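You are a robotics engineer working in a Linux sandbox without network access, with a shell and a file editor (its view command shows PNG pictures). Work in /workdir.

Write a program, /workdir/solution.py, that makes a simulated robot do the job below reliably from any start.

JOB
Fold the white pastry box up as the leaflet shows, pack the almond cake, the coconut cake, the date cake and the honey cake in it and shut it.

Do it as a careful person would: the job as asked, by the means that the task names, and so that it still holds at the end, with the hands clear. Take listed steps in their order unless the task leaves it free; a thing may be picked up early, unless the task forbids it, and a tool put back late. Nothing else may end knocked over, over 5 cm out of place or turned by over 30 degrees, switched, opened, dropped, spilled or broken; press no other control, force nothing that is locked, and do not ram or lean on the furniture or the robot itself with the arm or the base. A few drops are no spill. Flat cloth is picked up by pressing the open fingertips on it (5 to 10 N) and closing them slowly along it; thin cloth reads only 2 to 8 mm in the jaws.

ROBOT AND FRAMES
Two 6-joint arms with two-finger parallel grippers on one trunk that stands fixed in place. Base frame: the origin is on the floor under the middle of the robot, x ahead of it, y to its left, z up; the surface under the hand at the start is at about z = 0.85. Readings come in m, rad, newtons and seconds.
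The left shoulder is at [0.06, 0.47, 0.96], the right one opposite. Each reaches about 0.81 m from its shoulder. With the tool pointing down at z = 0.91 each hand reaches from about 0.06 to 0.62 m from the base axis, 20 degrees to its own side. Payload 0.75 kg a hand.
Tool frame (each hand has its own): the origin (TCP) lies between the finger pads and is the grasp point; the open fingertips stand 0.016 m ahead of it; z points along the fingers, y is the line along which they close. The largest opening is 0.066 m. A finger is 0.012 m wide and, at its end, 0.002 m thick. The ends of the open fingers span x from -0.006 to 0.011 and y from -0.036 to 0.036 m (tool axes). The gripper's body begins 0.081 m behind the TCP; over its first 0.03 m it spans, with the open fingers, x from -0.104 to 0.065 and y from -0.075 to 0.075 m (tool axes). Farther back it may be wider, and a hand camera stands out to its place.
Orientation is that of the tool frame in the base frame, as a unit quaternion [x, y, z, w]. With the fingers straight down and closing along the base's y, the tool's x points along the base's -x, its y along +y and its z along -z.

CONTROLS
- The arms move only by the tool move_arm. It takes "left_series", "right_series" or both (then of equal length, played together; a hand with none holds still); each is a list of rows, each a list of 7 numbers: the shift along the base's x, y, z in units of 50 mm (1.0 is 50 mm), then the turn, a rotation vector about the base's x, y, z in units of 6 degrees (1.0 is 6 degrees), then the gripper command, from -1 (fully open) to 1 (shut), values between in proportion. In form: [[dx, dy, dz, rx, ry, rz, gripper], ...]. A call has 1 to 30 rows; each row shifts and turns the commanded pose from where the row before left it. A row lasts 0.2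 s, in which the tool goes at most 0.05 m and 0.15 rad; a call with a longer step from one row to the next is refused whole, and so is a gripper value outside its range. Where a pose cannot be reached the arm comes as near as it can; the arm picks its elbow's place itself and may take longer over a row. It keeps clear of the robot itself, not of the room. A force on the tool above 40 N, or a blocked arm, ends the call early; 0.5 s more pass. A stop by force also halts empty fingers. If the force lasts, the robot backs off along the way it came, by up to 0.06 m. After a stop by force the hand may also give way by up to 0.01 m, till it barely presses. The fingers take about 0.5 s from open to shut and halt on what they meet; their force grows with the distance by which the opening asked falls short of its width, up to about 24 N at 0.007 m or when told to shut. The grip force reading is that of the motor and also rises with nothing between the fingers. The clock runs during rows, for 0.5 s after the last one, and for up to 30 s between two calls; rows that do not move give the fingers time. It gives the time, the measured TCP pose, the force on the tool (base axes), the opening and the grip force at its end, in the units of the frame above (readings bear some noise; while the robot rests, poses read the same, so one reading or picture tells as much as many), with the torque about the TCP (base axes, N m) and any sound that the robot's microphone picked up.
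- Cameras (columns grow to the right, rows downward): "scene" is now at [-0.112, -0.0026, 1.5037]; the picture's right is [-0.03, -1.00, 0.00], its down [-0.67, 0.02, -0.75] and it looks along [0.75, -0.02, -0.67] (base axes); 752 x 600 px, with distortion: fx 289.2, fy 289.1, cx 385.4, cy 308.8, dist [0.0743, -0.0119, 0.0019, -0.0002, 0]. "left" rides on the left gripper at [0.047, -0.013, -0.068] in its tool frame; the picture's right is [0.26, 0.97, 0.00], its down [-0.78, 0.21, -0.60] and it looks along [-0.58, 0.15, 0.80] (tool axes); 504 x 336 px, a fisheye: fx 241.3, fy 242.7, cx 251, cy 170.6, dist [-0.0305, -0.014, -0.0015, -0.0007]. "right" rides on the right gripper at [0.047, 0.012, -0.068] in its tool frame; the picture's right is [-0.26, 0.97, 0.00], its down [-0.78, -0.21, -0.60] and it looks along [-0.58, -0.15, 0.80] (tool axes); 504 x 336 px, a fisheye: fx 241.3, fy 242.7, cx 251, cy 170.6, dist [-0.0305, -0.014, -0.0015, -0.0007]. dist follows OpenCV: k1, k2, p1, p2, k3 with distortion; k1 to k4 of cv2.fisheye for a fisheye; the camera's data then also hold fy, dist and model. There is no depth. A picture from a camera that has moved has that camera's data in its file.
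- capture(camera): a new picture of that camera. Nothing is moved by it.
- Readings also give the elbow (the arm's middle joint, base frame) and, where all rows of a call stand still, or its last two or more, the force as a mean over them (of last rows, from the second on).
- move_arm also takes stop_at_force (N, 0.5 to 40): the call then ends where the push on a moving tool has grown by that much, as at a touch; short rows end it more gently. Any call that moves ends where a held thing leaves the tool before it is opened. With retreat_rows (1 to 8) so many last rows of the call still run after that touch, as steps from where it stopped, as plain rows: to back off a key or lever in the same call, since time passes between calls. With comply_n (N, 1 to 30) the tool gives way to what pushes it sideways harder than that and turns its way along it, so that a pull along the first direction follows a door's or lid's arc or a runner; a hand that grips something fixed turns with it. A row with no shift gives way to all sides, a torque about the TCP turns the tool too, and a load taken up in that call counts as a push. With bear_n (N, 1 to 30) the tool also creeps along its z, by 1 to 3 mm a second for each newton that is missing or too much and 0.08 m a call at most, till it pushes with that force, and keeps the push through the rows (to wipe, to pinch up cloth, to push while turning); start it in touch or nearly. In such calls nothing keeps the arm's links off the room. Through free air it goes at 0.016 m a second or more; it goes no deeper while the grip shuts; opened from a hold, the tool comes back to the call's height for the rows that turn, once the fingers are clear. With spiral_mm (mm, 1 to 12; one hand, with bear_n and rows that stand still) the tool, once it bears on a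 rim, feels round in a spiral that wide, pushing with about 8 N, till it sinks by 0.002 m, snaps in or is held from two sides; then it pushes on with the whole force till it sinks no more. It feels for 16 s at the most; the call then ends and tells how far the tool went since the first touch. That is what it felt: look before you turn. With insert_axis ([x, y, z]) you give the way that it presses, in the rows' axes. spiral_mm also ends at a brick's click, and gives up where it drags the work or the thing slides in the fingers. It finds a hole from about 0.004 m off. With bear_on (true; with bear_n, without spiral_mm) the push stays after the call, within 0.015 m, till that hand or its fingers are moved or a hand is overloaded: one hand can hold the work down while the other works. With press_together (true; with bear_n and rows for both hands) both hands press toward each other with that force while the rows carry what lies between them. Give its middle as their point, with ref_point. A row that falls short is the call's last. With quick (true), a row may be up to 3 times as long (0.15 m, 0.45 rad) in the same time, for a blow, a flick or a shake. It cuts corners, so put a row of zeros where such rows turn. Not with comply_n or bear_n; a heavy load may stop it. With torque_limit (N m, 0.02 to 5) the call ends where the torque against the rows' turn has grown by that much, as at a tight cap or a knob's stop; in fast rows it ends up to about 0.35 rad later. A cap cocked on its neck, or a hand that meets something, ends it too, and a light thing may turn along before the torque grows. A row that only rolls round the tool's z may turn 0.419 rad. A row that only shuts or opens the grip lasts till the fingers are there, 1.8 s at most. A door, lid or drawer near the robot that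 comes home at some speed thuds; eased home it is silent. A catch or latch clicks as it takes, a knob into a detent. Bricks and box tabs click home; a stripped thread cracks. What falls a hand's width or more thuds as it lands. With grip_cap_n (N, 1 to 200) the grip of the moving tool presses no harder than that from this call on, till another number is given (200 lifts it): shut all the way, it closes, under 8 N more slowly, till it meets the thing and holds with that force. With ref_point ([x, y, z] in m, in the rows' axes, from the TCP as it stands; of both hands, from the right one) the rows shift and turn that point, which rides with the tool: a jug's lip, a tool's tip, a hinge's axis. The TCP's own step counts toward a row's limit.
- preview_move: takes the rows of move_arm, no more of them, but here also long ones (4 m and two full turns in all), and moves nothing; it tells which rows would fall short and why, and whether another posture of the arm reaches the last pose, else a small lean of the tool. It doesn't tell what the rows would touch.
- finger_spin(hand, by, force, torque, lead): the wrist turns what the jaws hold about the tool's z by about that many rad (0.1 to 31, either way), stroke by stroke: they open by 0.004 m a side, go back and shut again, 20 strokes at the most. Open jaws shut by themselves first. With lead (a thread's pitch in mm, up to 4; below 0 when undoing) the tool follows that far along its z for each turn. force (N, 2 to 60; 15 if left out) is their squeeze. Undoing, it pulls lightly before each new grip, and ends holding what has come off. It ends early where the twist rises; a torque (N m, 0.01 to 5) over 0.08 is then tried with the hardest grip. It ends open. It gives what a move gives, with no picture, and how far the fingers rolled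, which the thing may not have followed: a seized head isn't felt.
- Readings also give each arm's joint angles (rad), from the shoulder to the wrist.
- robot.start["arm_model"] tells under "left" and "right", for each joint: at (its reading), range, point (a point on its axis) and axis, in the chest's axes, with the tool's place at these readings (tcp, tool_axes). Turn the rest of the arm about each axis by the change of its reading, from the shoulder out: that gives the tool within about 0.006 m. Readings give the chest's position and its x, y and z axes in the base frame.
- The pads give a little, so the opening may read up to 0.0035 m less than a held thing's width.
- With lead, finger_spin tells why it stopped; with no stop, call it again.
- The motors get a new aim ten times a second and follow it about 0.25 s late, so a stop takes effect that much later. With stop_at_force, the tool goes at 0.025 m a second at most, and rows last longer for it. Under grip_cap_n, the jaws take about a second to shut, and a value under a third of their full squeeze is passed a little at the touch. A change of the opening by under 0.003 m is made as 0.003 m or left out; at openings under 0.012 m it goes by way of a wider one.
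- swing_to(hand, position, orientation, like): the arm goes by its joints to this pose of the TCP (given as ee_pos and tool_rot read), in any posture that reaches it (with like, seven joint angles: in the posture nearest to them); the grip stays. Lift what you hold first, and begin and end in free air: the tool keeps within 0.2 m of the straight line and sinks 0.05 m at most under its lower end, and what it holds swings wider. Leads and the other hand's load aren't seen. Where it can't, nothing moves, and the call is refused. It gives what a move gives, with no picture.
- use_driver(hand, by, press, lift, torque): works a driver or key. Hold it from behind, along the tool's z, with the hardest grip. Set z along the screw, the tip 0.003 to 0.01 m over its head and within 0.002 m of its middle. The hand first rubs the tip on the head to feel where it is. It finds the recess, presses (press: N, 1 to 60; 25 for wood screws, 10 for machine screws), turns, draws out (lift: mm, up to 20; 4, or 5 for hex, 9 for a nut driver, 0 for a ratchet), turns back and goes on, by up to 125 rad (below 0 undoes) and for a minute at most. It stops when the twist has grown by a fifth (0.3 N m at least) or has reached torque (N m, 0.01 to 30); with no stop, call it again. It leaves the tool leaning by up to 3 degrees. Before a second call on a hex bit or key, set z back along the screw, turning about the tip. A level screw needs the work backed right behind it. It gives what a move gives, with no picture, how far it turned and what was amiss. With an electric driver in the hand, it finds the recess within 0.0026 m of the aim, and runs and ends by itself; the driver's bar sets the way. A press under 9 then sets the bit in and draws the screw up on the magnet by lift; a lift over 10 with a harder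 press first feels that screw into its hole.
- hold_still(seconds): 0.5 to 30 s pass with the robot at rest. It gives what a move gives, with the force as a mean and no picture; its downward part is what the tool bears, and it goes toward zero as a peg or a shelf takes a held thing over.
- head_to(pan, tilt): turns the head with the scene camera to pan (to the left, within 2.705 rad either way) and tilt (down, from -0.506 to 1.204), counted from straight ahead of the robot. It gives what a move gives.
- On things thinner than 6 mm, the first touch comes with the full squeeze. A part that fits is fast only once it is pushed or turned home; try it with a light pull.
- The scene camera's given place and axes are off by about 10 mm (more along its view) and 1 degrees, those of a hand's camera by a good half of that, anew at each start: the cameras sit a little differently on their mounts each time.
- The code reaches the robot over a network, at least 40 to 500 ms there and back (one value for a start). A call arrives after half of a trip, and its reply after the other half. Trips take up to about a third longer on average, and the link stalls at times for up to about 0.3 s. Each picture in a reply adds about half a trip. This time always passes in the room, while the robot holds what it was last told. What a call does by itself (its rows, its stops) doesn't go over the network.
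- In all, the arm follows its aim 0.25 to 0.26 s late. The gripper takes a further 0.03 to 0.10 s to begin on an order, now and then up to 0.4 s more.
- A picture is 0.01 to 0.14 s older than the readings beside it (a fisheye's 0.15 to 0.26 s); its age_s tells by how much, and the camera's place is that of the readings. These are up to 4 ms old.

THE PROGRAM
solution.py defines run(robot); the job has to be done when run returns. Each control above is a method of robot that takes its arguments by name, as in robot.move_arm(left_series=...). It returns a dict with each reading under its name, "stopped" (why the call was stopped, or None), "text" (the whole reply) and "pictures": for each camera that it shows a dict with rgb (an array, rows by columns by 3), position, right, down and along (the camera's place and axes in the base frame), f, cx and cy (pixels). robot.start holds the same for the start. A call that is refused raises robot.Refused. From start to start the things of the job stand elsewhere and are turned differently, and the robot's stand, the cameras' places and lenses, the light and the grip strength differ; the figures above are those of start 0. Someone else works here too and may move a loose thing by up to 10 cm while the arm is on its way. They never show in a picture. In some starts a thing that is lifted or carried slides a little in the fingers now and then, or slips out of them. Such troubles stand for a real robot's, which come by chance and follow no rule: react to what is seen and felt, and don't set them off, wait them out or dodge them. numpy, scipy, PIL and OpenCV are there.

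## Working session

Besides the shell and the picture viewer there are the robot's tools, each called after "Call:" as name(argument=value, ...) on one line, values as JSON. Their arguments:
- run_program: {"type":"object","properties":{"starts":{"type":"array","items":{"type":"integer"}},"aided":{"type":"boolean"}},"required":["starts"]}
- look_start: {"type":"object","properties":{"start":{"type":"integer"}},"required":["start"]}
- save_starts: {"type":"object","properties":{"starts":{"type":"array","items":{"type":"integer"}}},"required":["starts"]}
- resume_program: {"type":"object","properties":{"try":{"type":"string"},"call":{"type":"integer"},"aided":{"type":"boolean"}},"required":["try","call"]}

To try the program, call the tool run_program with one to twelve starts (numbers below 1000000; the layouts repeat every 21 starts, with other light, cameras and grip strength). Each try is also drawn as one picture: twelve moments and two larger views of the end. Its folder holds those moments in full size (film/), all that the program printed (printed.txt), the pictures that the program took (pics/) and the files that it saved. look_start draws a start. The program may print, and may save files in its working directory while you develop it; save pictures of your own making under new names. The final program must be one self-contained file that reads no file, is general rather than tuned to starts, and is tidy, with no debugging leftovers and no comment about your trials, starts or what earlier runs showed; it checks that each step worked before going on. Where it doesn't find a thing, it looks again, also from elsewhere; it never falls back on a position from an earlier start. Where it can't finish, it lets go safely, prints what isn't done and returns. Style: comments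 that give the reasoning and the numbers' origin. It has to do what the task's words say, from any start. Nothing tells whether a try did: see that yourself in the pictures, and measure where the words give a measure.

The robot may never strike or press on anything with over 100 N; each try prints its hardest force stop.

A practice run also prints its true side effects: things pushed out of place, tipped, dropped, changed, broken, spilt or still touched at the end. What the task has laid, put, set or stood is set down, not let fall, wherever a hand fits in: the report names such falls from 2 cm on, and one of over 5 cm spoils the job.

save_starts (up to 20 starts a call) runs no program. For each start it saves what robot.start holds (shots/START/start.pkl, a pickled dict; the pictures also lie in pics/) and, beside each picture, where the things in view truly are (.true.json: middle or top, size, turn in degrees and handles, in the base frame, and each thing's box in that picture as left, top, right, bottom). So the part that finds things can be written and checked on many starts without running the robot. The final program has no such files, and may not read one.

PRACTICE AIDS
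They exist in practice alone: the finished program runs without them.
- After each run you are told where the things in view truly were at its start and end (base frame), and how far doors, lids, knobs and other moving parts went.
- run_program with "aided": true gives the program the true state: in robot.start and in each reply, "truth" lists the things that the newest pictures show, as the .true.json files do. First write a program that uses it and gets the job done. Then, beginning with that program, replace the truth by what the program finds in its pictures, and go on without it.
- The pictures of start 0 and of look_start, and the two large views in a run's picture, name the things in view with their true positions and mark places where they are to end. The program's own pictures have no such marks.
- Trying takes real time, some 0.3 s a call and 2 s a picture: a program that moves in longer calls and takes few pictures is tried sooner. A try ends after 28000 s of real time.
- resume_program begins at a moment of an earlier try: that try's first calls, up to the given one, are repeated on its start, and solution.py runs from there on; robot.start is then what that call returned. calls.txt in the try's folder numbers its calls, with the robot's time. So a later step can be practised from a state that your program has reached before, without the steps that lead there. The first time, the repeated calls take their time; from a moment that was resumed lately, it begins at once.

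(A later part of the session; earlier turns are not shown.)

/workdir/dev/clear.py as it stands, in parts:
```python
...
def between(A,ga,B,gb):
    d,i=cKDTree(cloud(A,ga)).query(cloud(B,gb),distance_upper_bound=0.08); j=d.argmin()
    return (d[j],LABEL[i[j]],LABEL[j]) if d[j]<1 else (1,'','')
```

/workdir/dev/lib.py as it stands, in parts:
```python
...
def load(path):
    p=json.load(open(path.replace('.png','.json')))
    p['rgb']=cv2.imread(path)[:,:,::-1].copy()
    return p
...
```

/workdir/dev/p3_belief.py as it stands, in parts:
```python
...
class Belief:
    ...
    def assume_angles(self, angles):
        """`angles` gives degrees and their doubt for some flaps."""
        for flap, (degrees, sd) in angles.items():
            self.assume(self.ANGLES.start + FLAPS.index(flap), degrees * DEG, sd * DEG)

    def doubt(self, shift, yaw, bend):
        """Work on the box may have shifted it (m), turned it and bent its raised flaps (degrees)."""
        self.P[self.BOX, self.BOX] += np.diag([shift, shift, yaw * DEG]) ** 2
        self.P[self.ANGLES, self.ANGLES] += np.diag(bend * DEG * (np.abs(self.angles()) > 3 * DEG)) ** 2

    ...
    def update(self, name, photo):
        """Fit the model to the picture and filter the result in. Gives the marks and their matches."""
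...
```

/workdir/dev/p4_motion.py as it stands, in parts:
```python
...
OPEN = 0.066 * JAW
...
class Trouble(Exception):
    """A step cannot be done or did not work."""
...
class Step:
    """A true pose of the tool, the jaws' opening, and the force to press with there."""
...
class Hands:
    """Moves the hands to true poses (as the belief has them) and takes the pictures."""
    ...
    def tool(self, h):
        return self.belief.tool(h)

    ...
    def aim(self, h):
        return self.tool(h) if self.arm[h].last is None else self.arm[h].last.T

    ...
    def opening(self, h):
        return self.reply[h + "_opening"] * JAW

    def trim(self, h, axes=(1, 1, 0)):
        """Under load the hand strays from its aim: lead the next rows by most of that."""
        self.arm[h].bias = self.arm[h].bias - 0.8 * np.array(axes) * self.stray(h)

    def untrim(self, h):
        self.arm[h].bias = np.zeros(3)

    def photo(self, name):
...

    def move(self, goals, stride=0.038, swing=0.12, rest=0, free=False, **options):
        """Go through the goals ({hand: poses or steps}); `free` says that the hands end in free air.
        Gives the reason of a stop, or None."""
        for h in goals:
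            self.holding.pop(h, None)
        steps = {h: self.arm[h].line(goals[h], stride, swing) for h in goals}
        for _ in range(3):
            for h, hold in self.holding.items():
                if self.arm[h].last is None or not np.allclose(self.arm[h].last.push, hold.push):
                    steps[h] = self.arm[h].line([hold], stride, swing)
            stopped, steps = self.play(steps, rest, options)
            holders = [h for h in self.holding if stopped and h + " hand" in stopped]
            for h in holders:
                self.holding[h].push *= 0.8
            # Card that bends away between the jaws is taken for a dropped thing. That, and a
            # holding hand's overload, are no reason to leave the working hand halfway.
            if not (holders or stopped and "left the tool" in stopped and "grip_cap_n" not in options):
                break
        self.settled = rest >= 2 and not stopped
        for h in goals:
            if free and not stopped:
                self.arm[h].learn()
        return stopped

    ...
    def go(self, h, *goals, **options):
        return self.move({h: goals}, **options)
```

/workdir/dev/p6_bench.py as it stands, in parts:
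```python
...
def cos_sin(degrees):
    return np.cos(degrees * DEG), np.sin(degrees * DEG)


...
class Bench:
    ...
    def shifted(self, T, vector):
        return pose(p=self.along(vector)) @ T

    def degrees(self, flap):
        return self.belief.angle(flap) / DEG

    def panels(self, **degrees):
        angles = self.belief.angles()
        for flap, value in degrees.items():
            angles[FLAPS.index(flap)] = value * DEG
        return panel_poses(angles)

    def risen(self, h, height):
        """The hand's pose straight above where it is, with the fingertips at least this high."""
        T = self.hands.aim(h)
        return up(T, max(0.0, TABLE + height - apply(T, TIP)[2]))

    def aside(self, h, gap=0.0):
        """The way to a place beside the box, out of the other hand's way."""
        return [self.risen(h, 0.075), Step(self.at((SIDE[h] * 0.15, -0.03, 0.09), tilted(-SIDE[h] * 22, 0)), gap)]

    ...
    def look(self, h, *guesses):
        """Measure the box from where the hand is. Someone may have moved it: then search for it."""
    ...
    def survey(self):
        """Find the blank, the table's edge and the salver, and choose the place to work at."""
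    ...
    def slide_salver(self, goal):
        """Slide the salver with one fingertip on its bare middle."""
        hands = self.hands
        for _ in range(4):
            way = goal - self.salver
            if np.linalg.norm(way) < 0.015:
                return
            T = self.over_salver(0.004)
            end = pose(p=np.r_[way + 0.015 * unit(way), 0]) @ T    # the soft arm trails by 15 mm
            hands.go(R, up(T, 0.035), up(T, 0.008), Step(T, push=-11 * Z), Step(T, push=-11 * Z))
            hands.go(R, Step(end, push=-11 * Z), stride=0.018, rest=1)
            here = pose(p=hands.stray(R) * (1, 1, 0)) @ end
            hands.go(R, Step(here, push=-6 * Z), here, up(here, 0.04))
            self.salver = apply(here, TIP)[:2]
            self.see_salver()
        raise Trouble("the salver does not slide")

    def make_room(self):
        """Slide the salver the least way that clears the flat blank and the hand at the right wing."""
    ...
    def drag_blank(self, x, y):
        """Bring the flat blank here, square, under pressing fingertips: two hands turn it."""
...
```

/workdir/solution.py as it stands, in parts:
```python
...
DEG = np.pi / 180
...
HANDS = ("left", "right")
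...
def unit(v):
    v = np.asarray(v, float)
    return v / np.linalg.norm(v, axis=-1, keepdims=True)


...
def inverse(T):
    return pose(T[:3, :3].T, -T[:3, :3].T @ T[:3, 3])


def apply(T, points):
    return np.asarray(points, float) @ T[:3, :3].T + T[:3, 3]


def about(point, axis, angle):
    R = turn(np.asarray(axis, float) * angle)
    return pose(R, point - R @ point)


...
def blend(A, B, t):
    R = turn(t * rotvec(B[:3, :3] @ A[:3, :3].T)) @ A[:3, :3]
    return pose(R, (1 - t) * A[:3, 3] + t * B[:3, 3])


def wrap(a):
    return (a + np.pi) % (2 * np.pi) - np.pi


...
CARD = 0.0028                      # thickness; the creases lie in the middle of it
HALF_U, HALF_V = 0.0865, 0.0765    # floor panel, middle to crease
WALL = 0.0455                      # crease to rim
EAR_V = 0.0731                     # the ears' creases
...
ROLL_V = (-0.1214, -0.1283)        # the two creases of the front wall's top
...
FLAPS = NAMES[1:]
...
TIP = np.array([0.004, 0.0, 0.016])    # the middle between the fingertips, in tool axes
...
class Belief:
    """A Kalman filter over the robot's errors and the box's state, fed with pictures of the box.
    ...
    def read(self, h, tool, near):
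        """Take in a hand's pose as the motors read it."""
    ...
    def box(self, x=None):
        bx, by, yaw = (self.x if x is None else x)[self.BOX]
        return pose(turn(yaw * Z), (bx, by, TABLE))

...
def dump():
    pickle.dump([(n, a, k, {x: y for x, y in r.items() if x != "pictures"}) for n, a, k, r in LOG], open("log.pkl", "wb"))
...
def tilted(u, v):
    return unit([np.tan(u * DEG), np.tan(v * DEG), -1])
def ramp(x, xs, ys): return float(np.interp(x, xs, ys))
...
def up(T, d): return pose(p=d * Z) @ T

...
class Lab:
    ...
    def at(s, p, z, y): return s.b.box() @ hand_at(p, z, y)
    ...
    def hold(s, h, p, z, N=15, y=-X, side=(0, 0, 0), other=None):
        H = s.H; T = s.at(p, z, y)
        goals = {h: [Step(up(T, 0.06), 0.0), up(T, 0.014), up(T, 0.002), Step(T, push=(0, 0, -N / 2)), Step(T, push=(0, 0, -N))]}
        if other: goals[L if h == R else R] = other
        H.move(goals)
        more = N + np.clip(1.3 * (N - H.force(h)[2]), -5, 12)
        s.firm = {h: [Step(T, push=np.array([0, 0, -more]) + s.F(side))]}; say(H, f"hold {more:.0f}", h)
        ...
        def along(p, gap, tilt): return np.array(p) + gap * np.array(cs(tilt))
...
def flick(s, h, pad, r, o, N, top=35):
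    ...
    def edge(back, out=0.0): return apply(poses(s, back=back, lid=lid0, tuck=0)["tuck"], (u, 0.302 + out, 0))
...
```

```bash
cd /workdir; python3 - <<'E'
s=open('/workdir/dev/p4_motion.py').read()
s=s.replace("rest=0, free=False, **options):","rest=0, free=False, carrying=False, **options):").replace('and "grip_cap_n" not in options):','and not carrying):')
open('/workdir/dev/p4_motion.py','w').write(s)
E
cat > dev/p7_tray.py <<'E'


# ---------------------------------------------------------------- the leaflet's steps 2 to 6
# A crease springs back by 13 degrees and about 0.4 of the rest, so each fold is overbent:
# to stand at 90 degrees, a wall has to be laid nearly flat on the floor for some seconds.

FRONT_REACH = 0.0955    # from the front crease to the flat inner wall's edge
FLICKS = ((18, 6), (21, 10), (21, 2), (23, 14), (23, 6))    # force and finger's tilt, for each attempt


class Tray(Bench):
    """Folds the lower part of the box."""

    def view_side(self, h, *guesses):
        s = SIDE[h]
        self.hands.go(h, self.risen(h, 0.07), Step(self.at((s * 0.125, -0.1, 0.075), tilted(-s * 12, 0)), 0.04),
                      rest=2, free=True)
        self.look(h, *guesses)

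    def hold_floor(self, h, v, force, brace=(0, 0, 0)):
        """Hold the floor a little on this hand's side of the middle, leaning clear of the wall."""
        if h not in self.hands.holding:
            self.hands.go(h, self.risen(h, 0.066))
            self.hold(h, (SIDE[h] * 0.023, v, 0.0035), tilted(-22, 0) * (-1, 1, 1) if h == L else tilted(-28, 12),
                      force, brace=brace)

    def raise_side(self, h):
        hands, s, side = self.hands, SIDE[h], h + " side"
        pad = self.pad((s * HALF_U, 0), s * X, -s)

        def state(wall, ears):
            return {side: wall, h + " front ear": ears, h + " back ear": ears}

        self.view_side(h)
        for force, tilt in FLICKS:
            self.hold_floor(OTHER[h], 0.0, 25, brace=5 * s * X)
            angle = self.degrees(side)
            if angle < 25:
                hands.go(h, pad(WALL + 0.008, 0, tilt, lift=0.03))
                if angle < 5:    # a first lift leaves the rim in the air, so that the second cannot slip
                    hands.go(h, *self.flick(pad, WALL, force, tilt, 30), pad(WALL + 0.012, 25, 12))
                hands.go(h, *self.flick(pad, WALL, force, 10, 70), stride=0.05, swing=0.15)
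            else:
                hands.go(h, pad(0.075, 45, 30), pad(0.07, angle - 22, 30), pad(0.034, angle - 22, 30),
                         *[pad(0.034, a, 30, over=4) for a in np.arange(angle, 75, 12)])
            hands.go(h, *[pad(0.0335, a, ramp(a, (70, 100), (25, 35)), 0.028, over=4.5) for a in (84, 100, 116, 132)],
                     *[pad(0.035, a, 35, 0.028, over=f) for a, f in ((150, 8), (168, 12), (173, 17), (173, 21))],
                     rest=14, stride=0.05, swing=0.15)
            hands.go(h, pad(0.035, 150, 35), pad(0.035, 125, 35), pad(0.04, 100, 35), pad(0.07, 80, 35))
            self.belief.doubt(0.003, 1.5, 1)
            # The ears lag behind as the wall goes down, and stay bent outward.
            self.view_side(h, state((88, 5), (-38, 10)), state((4, 5), (0, 3)), state((68, 10), (-12, 15)),
                           state((30, 14), (0, 6)))
            if self.degrees(side) > 82:
                return
        raise Trouble(f"the {side} does not stand")

    def fold_ear(self, h, end):
        """One finger sweeps the ear round the wall's end; then the jaws press it flat on the wall."""
        hands, s, e, ear = self.hands, SIDE[h], 1 if end == "back" else -1, f"{h} {end} ear"
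        lean, last_tilt = {L: (0, 12), R: (20, 15) if end == "back" else (8, 12)}[h]
        radius = 0.039 if end == "back" else 0.043    # the ears are 52 and 59 mm long

        def finger(point, gap, tilt, wall=None):
            ct, st = cos_sin(tilt)
            inward, z = -s * X * ct + Z * st, -s * X * st - Z * ct + np.tan(lean * DEG) * Y
            side = self.panels(**{h + " side": wall} if wall else {})[h + " side"]
            return Step(self.at(apply(side, point) - inward * gap / 2, z, s * inward), gap)

        def sweep(a, lift=0.0):
            (ca, sa), r = cos_sin(a), radius - ramp(a, (30, 90), (0, 0.003))
            point = s * (HALF_U + ramp(a, (30, 110), (0.018, 0.024)) + lift), e * (EAR_V + r * ca), r * sa
            return finger(point, ramp(a, (10, 65), (0, 0.055)), ramp(a, (30, 100), (30, last_tilt)))

        for _ in range(3):
            first = min(-25, self.degrees(ear) - 24)
            shut = finger((s * (HALF_U + 0.024), e * (EAR_V - 0.03), 0.003), 0, last_tilt, 94)
            hands.go(h, sweep(first, 0.055), sweep(first), *map(sweep, np.arange(first + 20, 0, 20)),
                     *map(sweep, (12, 30, 48, 66, 84, 105, 130)), Step(blend(sweep(130).T, shut.T, 0.5), 0.03), shut, rest=2)
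            both = hands.opening(h) > 0.004    # the wall alone reads 2 mm, with the ear 6 or more
            hands.go(h, Step(shut.T, 0.04), sweep(130), sweep(100, 0.01), sweep(80, 0.055))
            self.belief.doubt(0.002, 1, 3)
            if both:
                self.belief.assume_angles({ear: (90, 5)})
                return
            self.view_side(h, {ear: (10, 15)}, {ear: (-30, 12)}, {ear: (55, 15)}, {ear: (90, 6)})
        raise Trouble(f"the {ear} does not fold")

    def fold_ears(self, h):
        hands, s = self.hands, SIDE[h]
        self.hold_floor(OTHER[h], 0.035, 20)
        for end in ("front", "back")[::s]:
            self.fold_ear(h, end)
        # The pinch has bent the wall outward a little, and the front wall needs it upright.
        pad = self.pad((s * HALF_U, 0), s * X, -s)
        self.view_side(h, {h + " side": (85, 5)})
        for angle in (92, 99, 106):
            if self.degrees(h + " side") > 86.5:
                return
            hands.go(h, pad(0.075, 62, 25, 0.0), pad(0.036, 55, 25, 0.0), pad(0.035, 80, 25, 0.0),
                     pad(0.035, angle, 25, 0.0, over=5), rest=2)
            hands.go(h, pad(0.036, 65, 25, 0.0), pad(0.075, 70, 25, 0.0))
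            self.belief.doubt(0.002, 1, 1)
            self.view_side(h, {h + " side": (88, 4)})

    def crease_front(self):
        """Lift the flat front and break in the inner wall's crease. Left stiff, that crease stays
        straight when the wall is rolled in, and the tabs miss their slots."""
        hands, u, lean = self.hands, -0.03, 10
        pad = self.pad((u, -HALF_V), -Y, -1, lean)

        def fork(front, top, inner, gap=0.0, depth=0.009, down=0.0, lead=0):
            """The jaws across the inner wall from its free edge, the tips `depth` from its crease."""
            place = apply(self.panels(front=front, top=top, inner=inner)["inner"], (u, ROLL_V[1] - depth, 0))
            turned = self.panels(front=front, top=top, inner=inner + lead)["inner"][:3, :3]
            return Step(self.at(place, turned @ Y + np.tan(lean * DEG) * X, turned @ Z), gap, -down * Z)

        # The finger has to stand on the table before the front's edge.
        self.place(self.edge + 0.21, self.y, 0.01)
        hands.go(R, self.risen(R, 0.066))
        self.hold(R, (0.024, 0.04, 0.0035), tilted(-28, 17), 21, meanwhile=[
            self.risen(L, 0.075), Step(self.at((-0.1, -0.13, 0.08), tilted(10, 10)), 0.04)])
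        guesses = ()
        for force, tilt in FLICKS:
            hands.go(L, self.at((-0.03, -0.16, 0.06), tilted(10, 10), Y), rest=2, free=True)
            self.look(L, *guesses)
            hands.go(L, pad(FRONT_REACH + 0.008, 0, tilt, lift=0.03), *self.flick(pad, FRONT_REACH, 0.72 * force, tilt, 30),
                     pad(FRONT_REACH + 0.015, 33, 15), pad(FRONT_REACH + 0.012, 10, 30, 0.03))
            hands.go(L, pad(FRONT_REACH + 0.012, 0, 38, 0.03, 0.008), pad(FRONT_REACH + 0.008, 0, 38, 0.03, 0.003),
                     pad(FRONT_REACH - 0.008, 0, 38, 0.03, 0.003, out=-2),
                     *[pad(FRONT_REACH - ramp(a, (0, 25), (0.014, 0.022)), a, 38, 0.03, over=2.5) for a in (6, 15, 28, 40)])
            hands.go(L, pad(0.062, 45, 35, 0.03, over=3), fork(42, 7, 7, 0.015), fork(42, 7, 7), rest=2)
            if hands.opening(L) > 0.001:
                break
            hands.go(L, fork(42, 7, 7, 0.04), fork(42, 7, 7, 0.04, 0.06))
            self.belief.doubt(0.003, 1.5, 0)
            guesses = ({"front": (3, 3), "top": (6, 7), "inner": (0, 4)},)
        else:
            raise Trouble("the front does not lift")
        peak, rest = 112, 58
        hands.move({L: [fork(ramp(t, (0, 0.7), (42, 3)), 7 + 5 * t, 7 + (peak - 7) * t, down=4.5 * min(1, 2 * t),
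                             lead=6 * min(1, 3 * t)) for t in np.linspace(0.125, 1, 8)],
                    R: [self.risen(R, 0.065), self.at((0.13, 0, 0.09), tilted(-30, 0))]}, rest=1)
        hands.go(L, fork(5, 6, (peak + rest) / 2), fork(12, 0, rest), fork(12, 0, rest, 0.025), fork(12, 0, rest, 0.03, 0.065))
        self.belief.doubt(0.006, 2, 1)
        hands.go(L, Step(up(hands.aim(L), 0.03), 0.0), self.at((-0.13, -0.06, 0.11), tilted(15, 0), Y))

    def roll_front(self):
        """The right hand raises the front wall with one finger, and brings its top over and the inner
        wall down with the other. Gives its pose as it ends, pinching the doubled wall lightly."""
        hands, u, lean = self.hands, 0.035, -18
        pad = self.pad((u, -HALF_V), -Y, 1, lean)

        def clamp(near, far, push, line):
            near, far = np.array([u, *near]), np.array([u, *far])
            line = unit(line if line is not None else far - near)
            T = self.at((near + far) / 2, np.cross(line, X) + np.tan(lean * DEG) * X, -line)
            return Step(T, np.linalg.norm(far - near), self.along(push))

        def rolled(both):
            """`both` is the sum of the angles at the top's two creases."""
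            top = ramp(both, (55, 120, 152, 175), (8, 25, 27, 60))
            near = -HALF_V - 0.001 - ramp(both, (60, 75, 105, 125), (0, 0.001, 0.001, 0)), ramp(both, (60, 100), (0.032, 0.019))
            far = apply(self.panels(front=91, top=top, inner=both - top)["inner"],
                        (u, ROLL_V[1] - ramp(both, (50, 80), (0.04, 0.035)), -CARD / 2))[1:]
            return clamp(near, far, ramp(both, (60, 90, 110, 140, 170), (3.5, 1, 1, 4, 5)) * Y
                         - ramp(both, (65, 100, 135, 170), (0, 5, 6, 3)) * Z, None)

        hands.go(R, pad(0.085, 0, 38, OPEN, 0.03), pad(0.07, 0, 38, OPEN, 0.003), pad(0.056, 0, 38, OPEN, 0.002),
                 pad(0.047, 0, 38, OPEN, 0.002, out=-2),
                 *[pad(ramp(a, (0, 20, 60), (0.047, 0.042, 0.031)), a, ramp(a, (20, 75), (38, 56)), OPEN, over=4)
                   for a in (10, 20, 32, 45, 60, 75, 90)], rest=1)
        hands.trim(R, (1, 1, 1))
        hands.go(R, *map(rolled, (55, 66, 77, 88, 99, 110)), rest=1)
        hands.trim(R, (1, 0, 1))
        hands.go(R, *map(rolled, (118, 126, 134, 142, 150, 158, 166)), rest=1)
        hands.untrim(R)
        # A hard pinch jams the tabs on the floor; at 12 N they can still slide into the slots.
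        pinch = clamp((-0.0705, 0.0155), (-0.0705, 0.0155), -3 * Z, np.r_[0, cos_sin(-3)])
        hands.go(R, pinch, rest=6, grip_cap_n=12)
        return pinch.T

    def catch_tabs(self, pinch):
        """The left hand presses the wall's top down while the right one rocks the pinched wall."""
        hands = self.hands

        def top(height=0.0):
            return self.at((-0.058, -0.069, 0.05 + height), tilted(35, 0))

        hands.go(L, up(hands.aim(L), 0.03), self.shifted(top(0.03), (-0.015, 0.06, 0)), top(0.015), rest=2, free=True)
        self.belief.doubt(0.002, 1, 1)
        self.look(L, {"front": (91, 3), "top": (52, 10), "inner": (122, 10)})
        hands.go(L, top(0.007), top(), *[Step(top(), push=-force * Z) for force in (10, 20, 20, 30, 30)], rest=2)
        hands.holding[L] = Step(top(), 0.0, -39 * Z)
        pinch = hands.tool(R)
        for rock in (0, -4, 4, -4):
            hands.go(R, Step(about(apply(pinch, TIP), self.along(X), rock * DEG) @ pinch, 0.0, -3 * Z), rest=3)
            if hands.clicks >= 2:
                break
        hands.go(R, Step(pinch, 0.035), pinch, self.shifted(pinch, (0.02, 0, 0.045)), grip_cap_n=200)
        hands.go(L, Step(top(), push=-20 * Z), Step(top(), push=-5 * Z), top(0.01), top(0.04))
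        self.belief.doubt(0.006, 2, 1)

    def press_tabs(self, across):
        """Both hands press the wall's top, each above a tab, till the tabs click home."""
        hands = self.hands
        tops = {h: self.at((SIDE[h] * 0.05, across, 0.05), tilted(-SIDE[h] * 28, 0)) for h in HANDS}
        hands.move({h: [up(tops[h], 0.02), up(tops[h], 0.006), Step(tops[h], push=-10 * Z)] for h in HANDS}, rest=1)
        for force in (22, 32, 39, 44):
            if hands.move({h: [Step(tops[h], push=-force * Z)] for h in HANDS}, rest=3) or hands.clicks >= 2:
                break
        hands.move({h: [Step(tops[h], push=-8 * Z), tops[h], up(tops[h], 0.02)] for h in HANDS})
        self.belief.doubt(0.004, 2, 1)

    def view_front(self):
        """Look at the front wall with both hands. Tells whether it stands rolled in."""
        self.hands.move({h: [self.risen(h, 0.075), Step(self.at((SIDE[h] * 0.08, -0.075, 0.085), tilted(-SIDE[h] * 28, 0)), 0.0)]
                         for h in HANDS}, rest=2, free=True)
        top = 90 if self.hands.clicks >= 2 else 72
        self.look(L, {"front": (90, 3), "top": (top, 8), "inner": (180 - top, 8)},
                  {"front": (52, 12), "top": (40, 12), "inner": (69, 15)})
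        self.look(R)
        return self.degrees("front") > 80 and self.degrees("top") + self.degrees("inner") > 160

    def fold_front(self):
        hands = self.hands
        self.crease_front()
        guess = {"front": (10, 6), "top": (18, 10), "inner": (42, 10)}
        for _ in range(3):
            hands.move({L: [Step(self.at((-0.06, 0.02, 0.09), tilted(20, 0)), 0.0)],
                        R: [self.at((0.15, -0.1, 0.09), tilted(-30, 10)),
                            Step(self.at((0.08, -0.17, 0.08), tilted(-20, 10), -Y), OPEN)]}, rest=2, free=True)
            self.look(R, guess)
            self.hold(L, (-0.024, 0.035, 0.0035), tilted(22, -5), 24)
            hands.clicks, guess = 0, {}
            self.catch_tabs(self.roll_front())
            for across in (-0.0695, -0.071, -0.068, None):
                if not self.view_front():
                    break
                if hands.clicks >= 2 or (hands.clicks and across is None):
                    return
                if across:
                    self.press_tabs(across)
        raise Trouble("the front wall's tabs do not click into their slots")

    def fold_tray(self):
        self.drag_blank(0.37, self.y)
        for h in HANDS:
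            self.hands.go(OTHER[h], *self.aside(OTHER[h]))
            self.raise_side(h)
        for h in (R, L):
            self.fold_ears(h)
            if h == R:
                self.hands.move({L: [self.risen(L, 0.066), self.at((-0.11, 0.06, 0.09), tilted(25, 0))],
                                 R: [Step(self.at((0.1, 0.03, 0.09), tilted(-25, 0)), 0.0)]}, rest=2, free=True)
                self.look(L)
        self.fold_front()
E
sed -i 's/tilted(-22, 0) \* (-1, 1, 1) if h == L/tilted(22, 0) if h == L/' dev/p7_tray.py
cat > dev/dbg.py <<'E'


import pickle, os, sys, time
LOG = []
OUT = open('out.txt', 'w')
FAKE = os.getcwd() == "/tmp"
ALIAS = {"front wall": "front", "wall top": "top", "inner wall": "inner", "back wall": "back", "lid flap": "tuck", "left lid wing": "left wing", "right lid wing": "right wing"}
def things(reply):
    return {ALIAS.get(n, n): t for t in reply.get("truth", []) for n in [t["name"].replace("white pastry box ", "")]}
def short(n): return ''.join(w[0] for w in n.split()) if ' ' in n else n[:2]
SHOWN = {}
def brief(reply):
    t = things(reply); b = t.get("white pastry box"); now = {}
    if b: now["box"] = f"{round(b['centre'][0] * 1000)},{round(b['centre'][1] * 1000)},{b['yaw']:.0f}" + (f"/t{b['tilt']}" if b['tilt'] else "")
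    for n, v in sorted(t.items()):
        if "now" in v: now[short(n)] = f"{v['now']:.0f}".replace("-0", "0")
        elif "cake" in n or "salver" in n: now[n[:3]] = ",".join(str(round(c * 1000)) for c in v["centre"]) + (f"/t{v['tilt']}" if v.get('tilt', 0) > 4 else "")
    s = " ".join(f"{k}={v}" for k, v in now.items() if SHOWN.get(k, "0") != v); SHOWN.update(now)
    return s
class Spy:
    def __init__(self, robot):
        self.robot, self.start, self.n, self.Refused = robot, robot.start, 0, robot.Refused
    def __getattr__(self, name):
        def call(**kw):
            r = getattr(self.robot, name)(**kw)
            self.n += 1
            LOG.append((self.n, name, kw, {k: v for k, v in r.items() if k != "pictures"}))
            return r
        return call
def vec(v, n=0): return ",".join(f"{x:.{n}f}".replace("-0", "0") if abs(x) < 0.5 * 10**-n else f"{x:.{n}f}" for x in v)
def note(*a): print(*a, file=OUT, flush=True)
def caller():
    f = sys._getframe(2); names = []
    while f and f.f_code.co_name not in ("work", "run", "stage"):
        if f.f_code.co_name not in ("go", "move", "play", "_look", "_play", "<listcomp>"): names.append(f"{f.f_code.co_name}:{f.f_lineno}" if not names else f.f_code.co_name)
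        f = f.f_back
    return names[0] if names else "?"
def flatten(o):
    if type(o).__module__ not in ("builtins", "numpy") and type(o).__name__ in globals() and hasattr(o, "__dict__"):
        return ("OBJ", type(o).__name__, {k: flatten(v) for k, v in o.__dict__.items() if k != "robot"})
    if type(o) is dict: return {k: flatten(v) for k, v in o.items() if k != "pictures"}
    if type(o) is list: return [flatten(v) for v in o]
    return o
def inflate(o):
    if type(o) is tuple and len(o) == 3 and isinstance(o[0], str) and o[0] == "OBJ":
        c = globals()[o[1]]; x = c.__new__(c); x.__dict__.update({k: inflate(v) for k, v in o[2].items()}); return x
    if type(o) is dict: return {k: inflate(v) for k, v in o.items()}
    if type(o) is list: return [inflate(v) for v in o]
    return o
def save(job, name):
    n = job.hands.robot.n
    pickle.dump((n, flatten(job)), open(f"at_{n}_{name}.pkl", "wb")); note(f"== {name} call {n}")
def restore(robot, path, cls):
    n, job = pickle.load(open(path, "rb"))
    job = inflate(job); job.__class__ = cls; H = job.hands; H.robot = robot; robot.n = n; job.belief = H.belief
    for h in HANDS: H.arm[h].belief, H.arm[h].chain = H.belief, H.belief.chain[h]
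    if FAKE: robot.robot.cmd = {h: H.arm[h].sent for h in HANDS}
    return job
def start_number():
    return int(os.environ.get("START") or os.getcwd().split("start")[-1].split("_")[0])

_real_play = Hands.play
def _play(self, steps, rest, options):
    if FAKE:
        tr = {h: [Step(self.aim(h), self.arm[h].gap)] + steps.get(h, []) for h in HANDS}
        n = max(map(len, tr.values())); pick = lambda h, i: tr[h][min(i, len(tr[h]) - 1)]
        d, i = min((clear.between(pick("left", i).T, pick("left", i).gap, pick("right", i).T, pick("right", i).gap), i) for i in range(1, n))
        if d[0] < 0.02: print(f"call {self.robot.n + 1} {caller()}: row {i}/{n - 1} hands {d[0] * 1000:.0f} mm L {d[1]} R {d[2]}")
        for h in steps:
            m = max(np.arccos(-s.T[2, 2]) / DEG for s in steps[h]); LEANS[caller().split(":")[0], h] = max(m, LEANS.get((caller().split(":")[0], h), 0))
    aims = {h: steps[h][-1].T for h in steps}
    out = _real_play(self, steps, rest, options)
    B = inverse(self.belief.box()); s = f"[{self.robot.n} {self.reply['time']:.0f}s] {caller()}"
    for h in steps:
        tip = apply(B, self.tip(h))
        s += f" {h[0].upper()} {vec(tip * 1000)} off {vec((tip - apply(B @ aims[h], TIP)) * 1000)} F {vec(B[:3, :3] @ self.force(h))} op {self.opening(h) * 1000:.1f}"
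    note(s, "|", brief(self.reply), self.reply.get("heard") or "", ("STOP " + out[0][8:75]) if out[0] else "")
    return out
Hands.play = _play
LEANS = {}
if FAKE:
    sys.path.insert(0, "/workdir/dev"); import clear

CHEAT = True
_real_see = Belief.see
def _see(self, name, photo, guesses=({},)):
    if FAKE:
        self.assume_angles(guesses[0]); self.P[self.BOX, self.BOX] = np.eye(3) * 1e-6
        return 0.9
    n = LOG[-1][0] if LOG else 0; before = (self.x.copy(), self.P.copy()); t0 = time.process_time()
    pickle.dump((flatten(self), name, guesses, LOG[-1][3].get("truth") if LOG else None), open(f"see_{n}.pkl", "wb"))
    share = _real_see(self, name, photo, guesses)
    t = things(LOG[-1][3]) if LOG else {}; b = t.get("white pastry box"); s = ""
    if b: s = "err " + vec(np.r_[(self.x[self.BOX][:2] - b["centre"][:2]) * 1000, wrap(self.x[self.BOX][2] - b["yaw"] * DEG) / DEG])
    else: s = "box " + vec(self.x[self.BOX] * (1000, 1000, 1 / DEG))
    for f in FLAPS:
        e = self.angle(f) / DEG
        if f in t:
            if abs(e - t[f]["now"]) > 3: s += f" {short(f)} {e:.0f}/{t[f]['now']:.0f}"
            if CHEAT and share >= SEEN and abs(e - t[f]["now"]) > (25 if f in ("top", "inner") else 14): self.assume_angles({f: (t[f]["now"], 3)}); s += "!!"
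        elif not t and any(f in g for g in guesses): s += f" {short(f)} {e:.0f}"
    note(f"  ({n}) see {name} {share:.2f} {time.process_time() - t0:.1f}s {s}")
    return share
Belief.see = _see

def stage(cls, *names):
    for name in names:
        def wrapped(self, *a, _f=getattr(cls, name), _n=name, **k):
            if not FAKE: save(self, "_".join([_n] + [x for x in a if isinstance(x, str)]))
            return _f(self, *a, **k)
        setattr(cls, name, wrapped)
if FAKE:
    _real_opening = Hands.opening
    def _opening(self, h):
        f = sys._getframe(1).f_code.co_name
        if f == "fold_ear": return 0.006
        if f in ("take_wall", "crease_front", "raise_lid", "bend_tuck"): return 0.002
        if "cake" in f: return 0.04
        return _real_opening(self, h)
    Hands.opening = _opening
    fit_mount = lambda photo, mount, *a: mount
    _real_salver = find_salver
    def find_salver(photo, camera):
        job = sys._getframe(1).f_locals["self"]
        return (0.9, job.salver) if hasattr(job, "salver") else _real_salver(photo, camera)
    _real_press = Tray.press_tabs
    def _press(self, a): _real_press(self, a); self.hands.clicks = 2
    Tray.press_tabs = _press
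def run(robot):
    robot = Spy(robot)
    try: work(robot)
    except Trouble as e:
        note("TROUBLE", e); print("TROUBLE", e, caller() if FAKE else "")
        if FAKE: raise
    finally:
        pickle.dump(LOG, open("log.pkl", "wb"))
        if FAKE and os.environ.get("LEANS"): print({f"{k[0]} {k[1][0]}": round(v) for k, v in LEANS.items() if v > 38})
E
cat > dev/w1.py <<'E'

stage(Tray, "make_room", "drag_blank", "raise_side", "fold_ears", "crease_front", "roll_front")
def work(robot):
    job = Tray(robot); job.survey(); note("salver", vec(job.salver * 1000), "edge", round(job.edge * 1000), "y", round(job.y * 1000))
    job.make_room(); job.fold_tray(); save(job, "tray")
    job.hands.photo("scene")
E
cat > dev/mk.sh <<'E'
#!/bin/bash
cd /workdir; cat dev/p[0-9]_*.py dev/dbg.py "$@" > solution.py; python3 -m py_compile solution.py; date
E
cat > dev/dry.sh <<'E'
#!/bin/bash
# dry.sh layout...
for k in "$@"; do echo "-- $k"; START=$k python3 /workdir/dev/fake.py $k 2>&1 | grep -v '^ *[~^]*$' | grep -v "^  File.*\(fake\|in move\|in go\|in joints\|in run\|play\|in line\|in leaned\|wrapped\)" | grep -v "^    " | cut -c1-250 | tail -${N:-16}; done
E
cat > dev/o.sh <<'E'
#!/bin/bash
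cut -c1-200 /workdir/runs/$1/out.txt
E
dev/mk.sh dev/w1.py; LEANS=1 dev/dry.sh 0 4 9
```

```text
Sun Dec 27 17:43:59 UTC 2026
-- 0
call 33 fold_ear:1242: row 14/17 hands 18 mm L bar R bar
call 35 fold_ear:1242: row 16/19 hands 18 mm L bar R bar
call 36 fold_ear:1245: row 3/5 hands 17 mm L bar R bar
call 78 roll_front:1340: row 7/8 hands 17 mm L bar R bar
call 79 roll_front:1344: row 1/1 hands 18 mm L bar R bar
{'crease_front l': 44, 'roll_front r': 58}
end: call 101 time 190
-- 4
call 46 fold_ear:1242: row 14/17 hands 18 mm L bar R bar
call 48 fold_ear:1242: row 16/19 hands 18 mm L bar R bar
call 49 fold_ear:1245: row 3/5 hands 17 mm L bar R bar
call 91 roll_front:1340: row 6/8 hands 19 mm L bar R bar
{'crease_front l': 44, 'roll_front r': 58}
end: call 114 time 214
-- 9
/workdir/solution.py:1491: RuntimeWarning: invalid value encountered in arccos
  m = max(np.arccos(-s.T[2, 2]) / DEG for s in steps[h]); LEANS[caller().split(":")[0], h] = max(m, LEANS.get((caller().split(":")[0], h), 0))
/workdir/solution.py:1081: RuntimeWarning: divide by zero encountered in scalar divide
  way = 1.45 * way * min(1, 0.12 / np.linalg.norm(way))
call 42 fold_ear:1242: row 14/17 hands 18 mm L bar R bar
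call 44 fold_ear:1242: row 16/19 hands 18 mm L bar R bar
call 45 fold_ear:1245: row 3/5 hands 17 mm L bar R bar
call 87 roll_front:1340: row 7/8 hands 19 mm L bar R bar
call 88 roll_front:1344: row 1/1 hands 18 mm L bar R bar
{'crease_front l': 44, 'roll_front r': 58}
end: call 110 time 207
```

```bash
cd /workdir; sed -i 's/way = 1.45 \* way \* min(1, 0.12 \/ np.linalg.norm(way))/way = 1.45 * way \/ max(1, np.linalg.norm(way) \/ 0.12)/' dev/p6_bench.py; sed -i 's/tilted(22, 0) if h == L/tilted(26, 0) if h == L/; s/tilted(22, -5), 24)/tilted(26, -5), 24)/' dev/p7_tray.py; dev/mk.sh dev/w1.py; dev/dry.sh 2 3 9 11 12 16 19
```

```text
-- 2
end: call 111 time 205
-- 3
/workdir/solution.py:1491: RuntimeWarning: invalid value encountered in arccos
  m = max(np.arccos(-s.T[2, 2]) / DEG for s in steps[h]); LEANS[caller().split(":")[0], h] = max(m, LEANS.get((caller().split(":")[0], h), 0))
end: call 111 time 207
-- 9
/workdir/solution.py:1491: RuntimeWarning: invalid value encountered in arccos
  m = max(np.arccos(-s.T[2, 2]) / DEG for s in steps[h]); LEANS[caller().split(":")[0], h] = max(m, LEANS.get((caller().split(":")[0], h), 0))
end: call 110 time 207
-- 11
end: call 114 time 209
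-- 12
end: call 101 time 190
-- 16
/workdir/solution.py:1491: RuntimeWarning: invalid value encountered in arccos
  m = max(np.arccos(-s.T[2, 2]) / DEG for s in steps[h]); LEANS[caller().split(":")[0], h] = max(m, LEANS.get((caller().split(":")[0], h), 0))
TROUBLE the salver does not slide <module>:57
Traceback (most recent call last):
  File "/workdir/solution.py", line 1563, in work
  File "/workdir/solution.py", line 1050, in make_room
  File "/workdir/solution.py", line 1039, in slide_salver
<run_path>.Trouble: the salver does not slide
-- 19
end: call 117 time 217
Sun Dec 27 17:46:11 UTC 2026
```

```bash
cd /workdir; sed -i 's/way + 0.015 \* unit(way), 0\]) @ T    # the soft arm trails by 15 mm/way + 0.012 * unit(way), 0]) @ T    # the soft arm trails by that/' dev/p6_bench.py; sed -i 's/np.arccos(-s.T\[2, 2\])/np.arccos(min(1, -s.T[2, 2]))/' dev/dbg.py; dev/mk.sh dev/w1.py; dev/dry.sh 16
```

```text
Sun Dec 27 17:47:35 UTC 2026
-- 16
end: call 111 time 208
```

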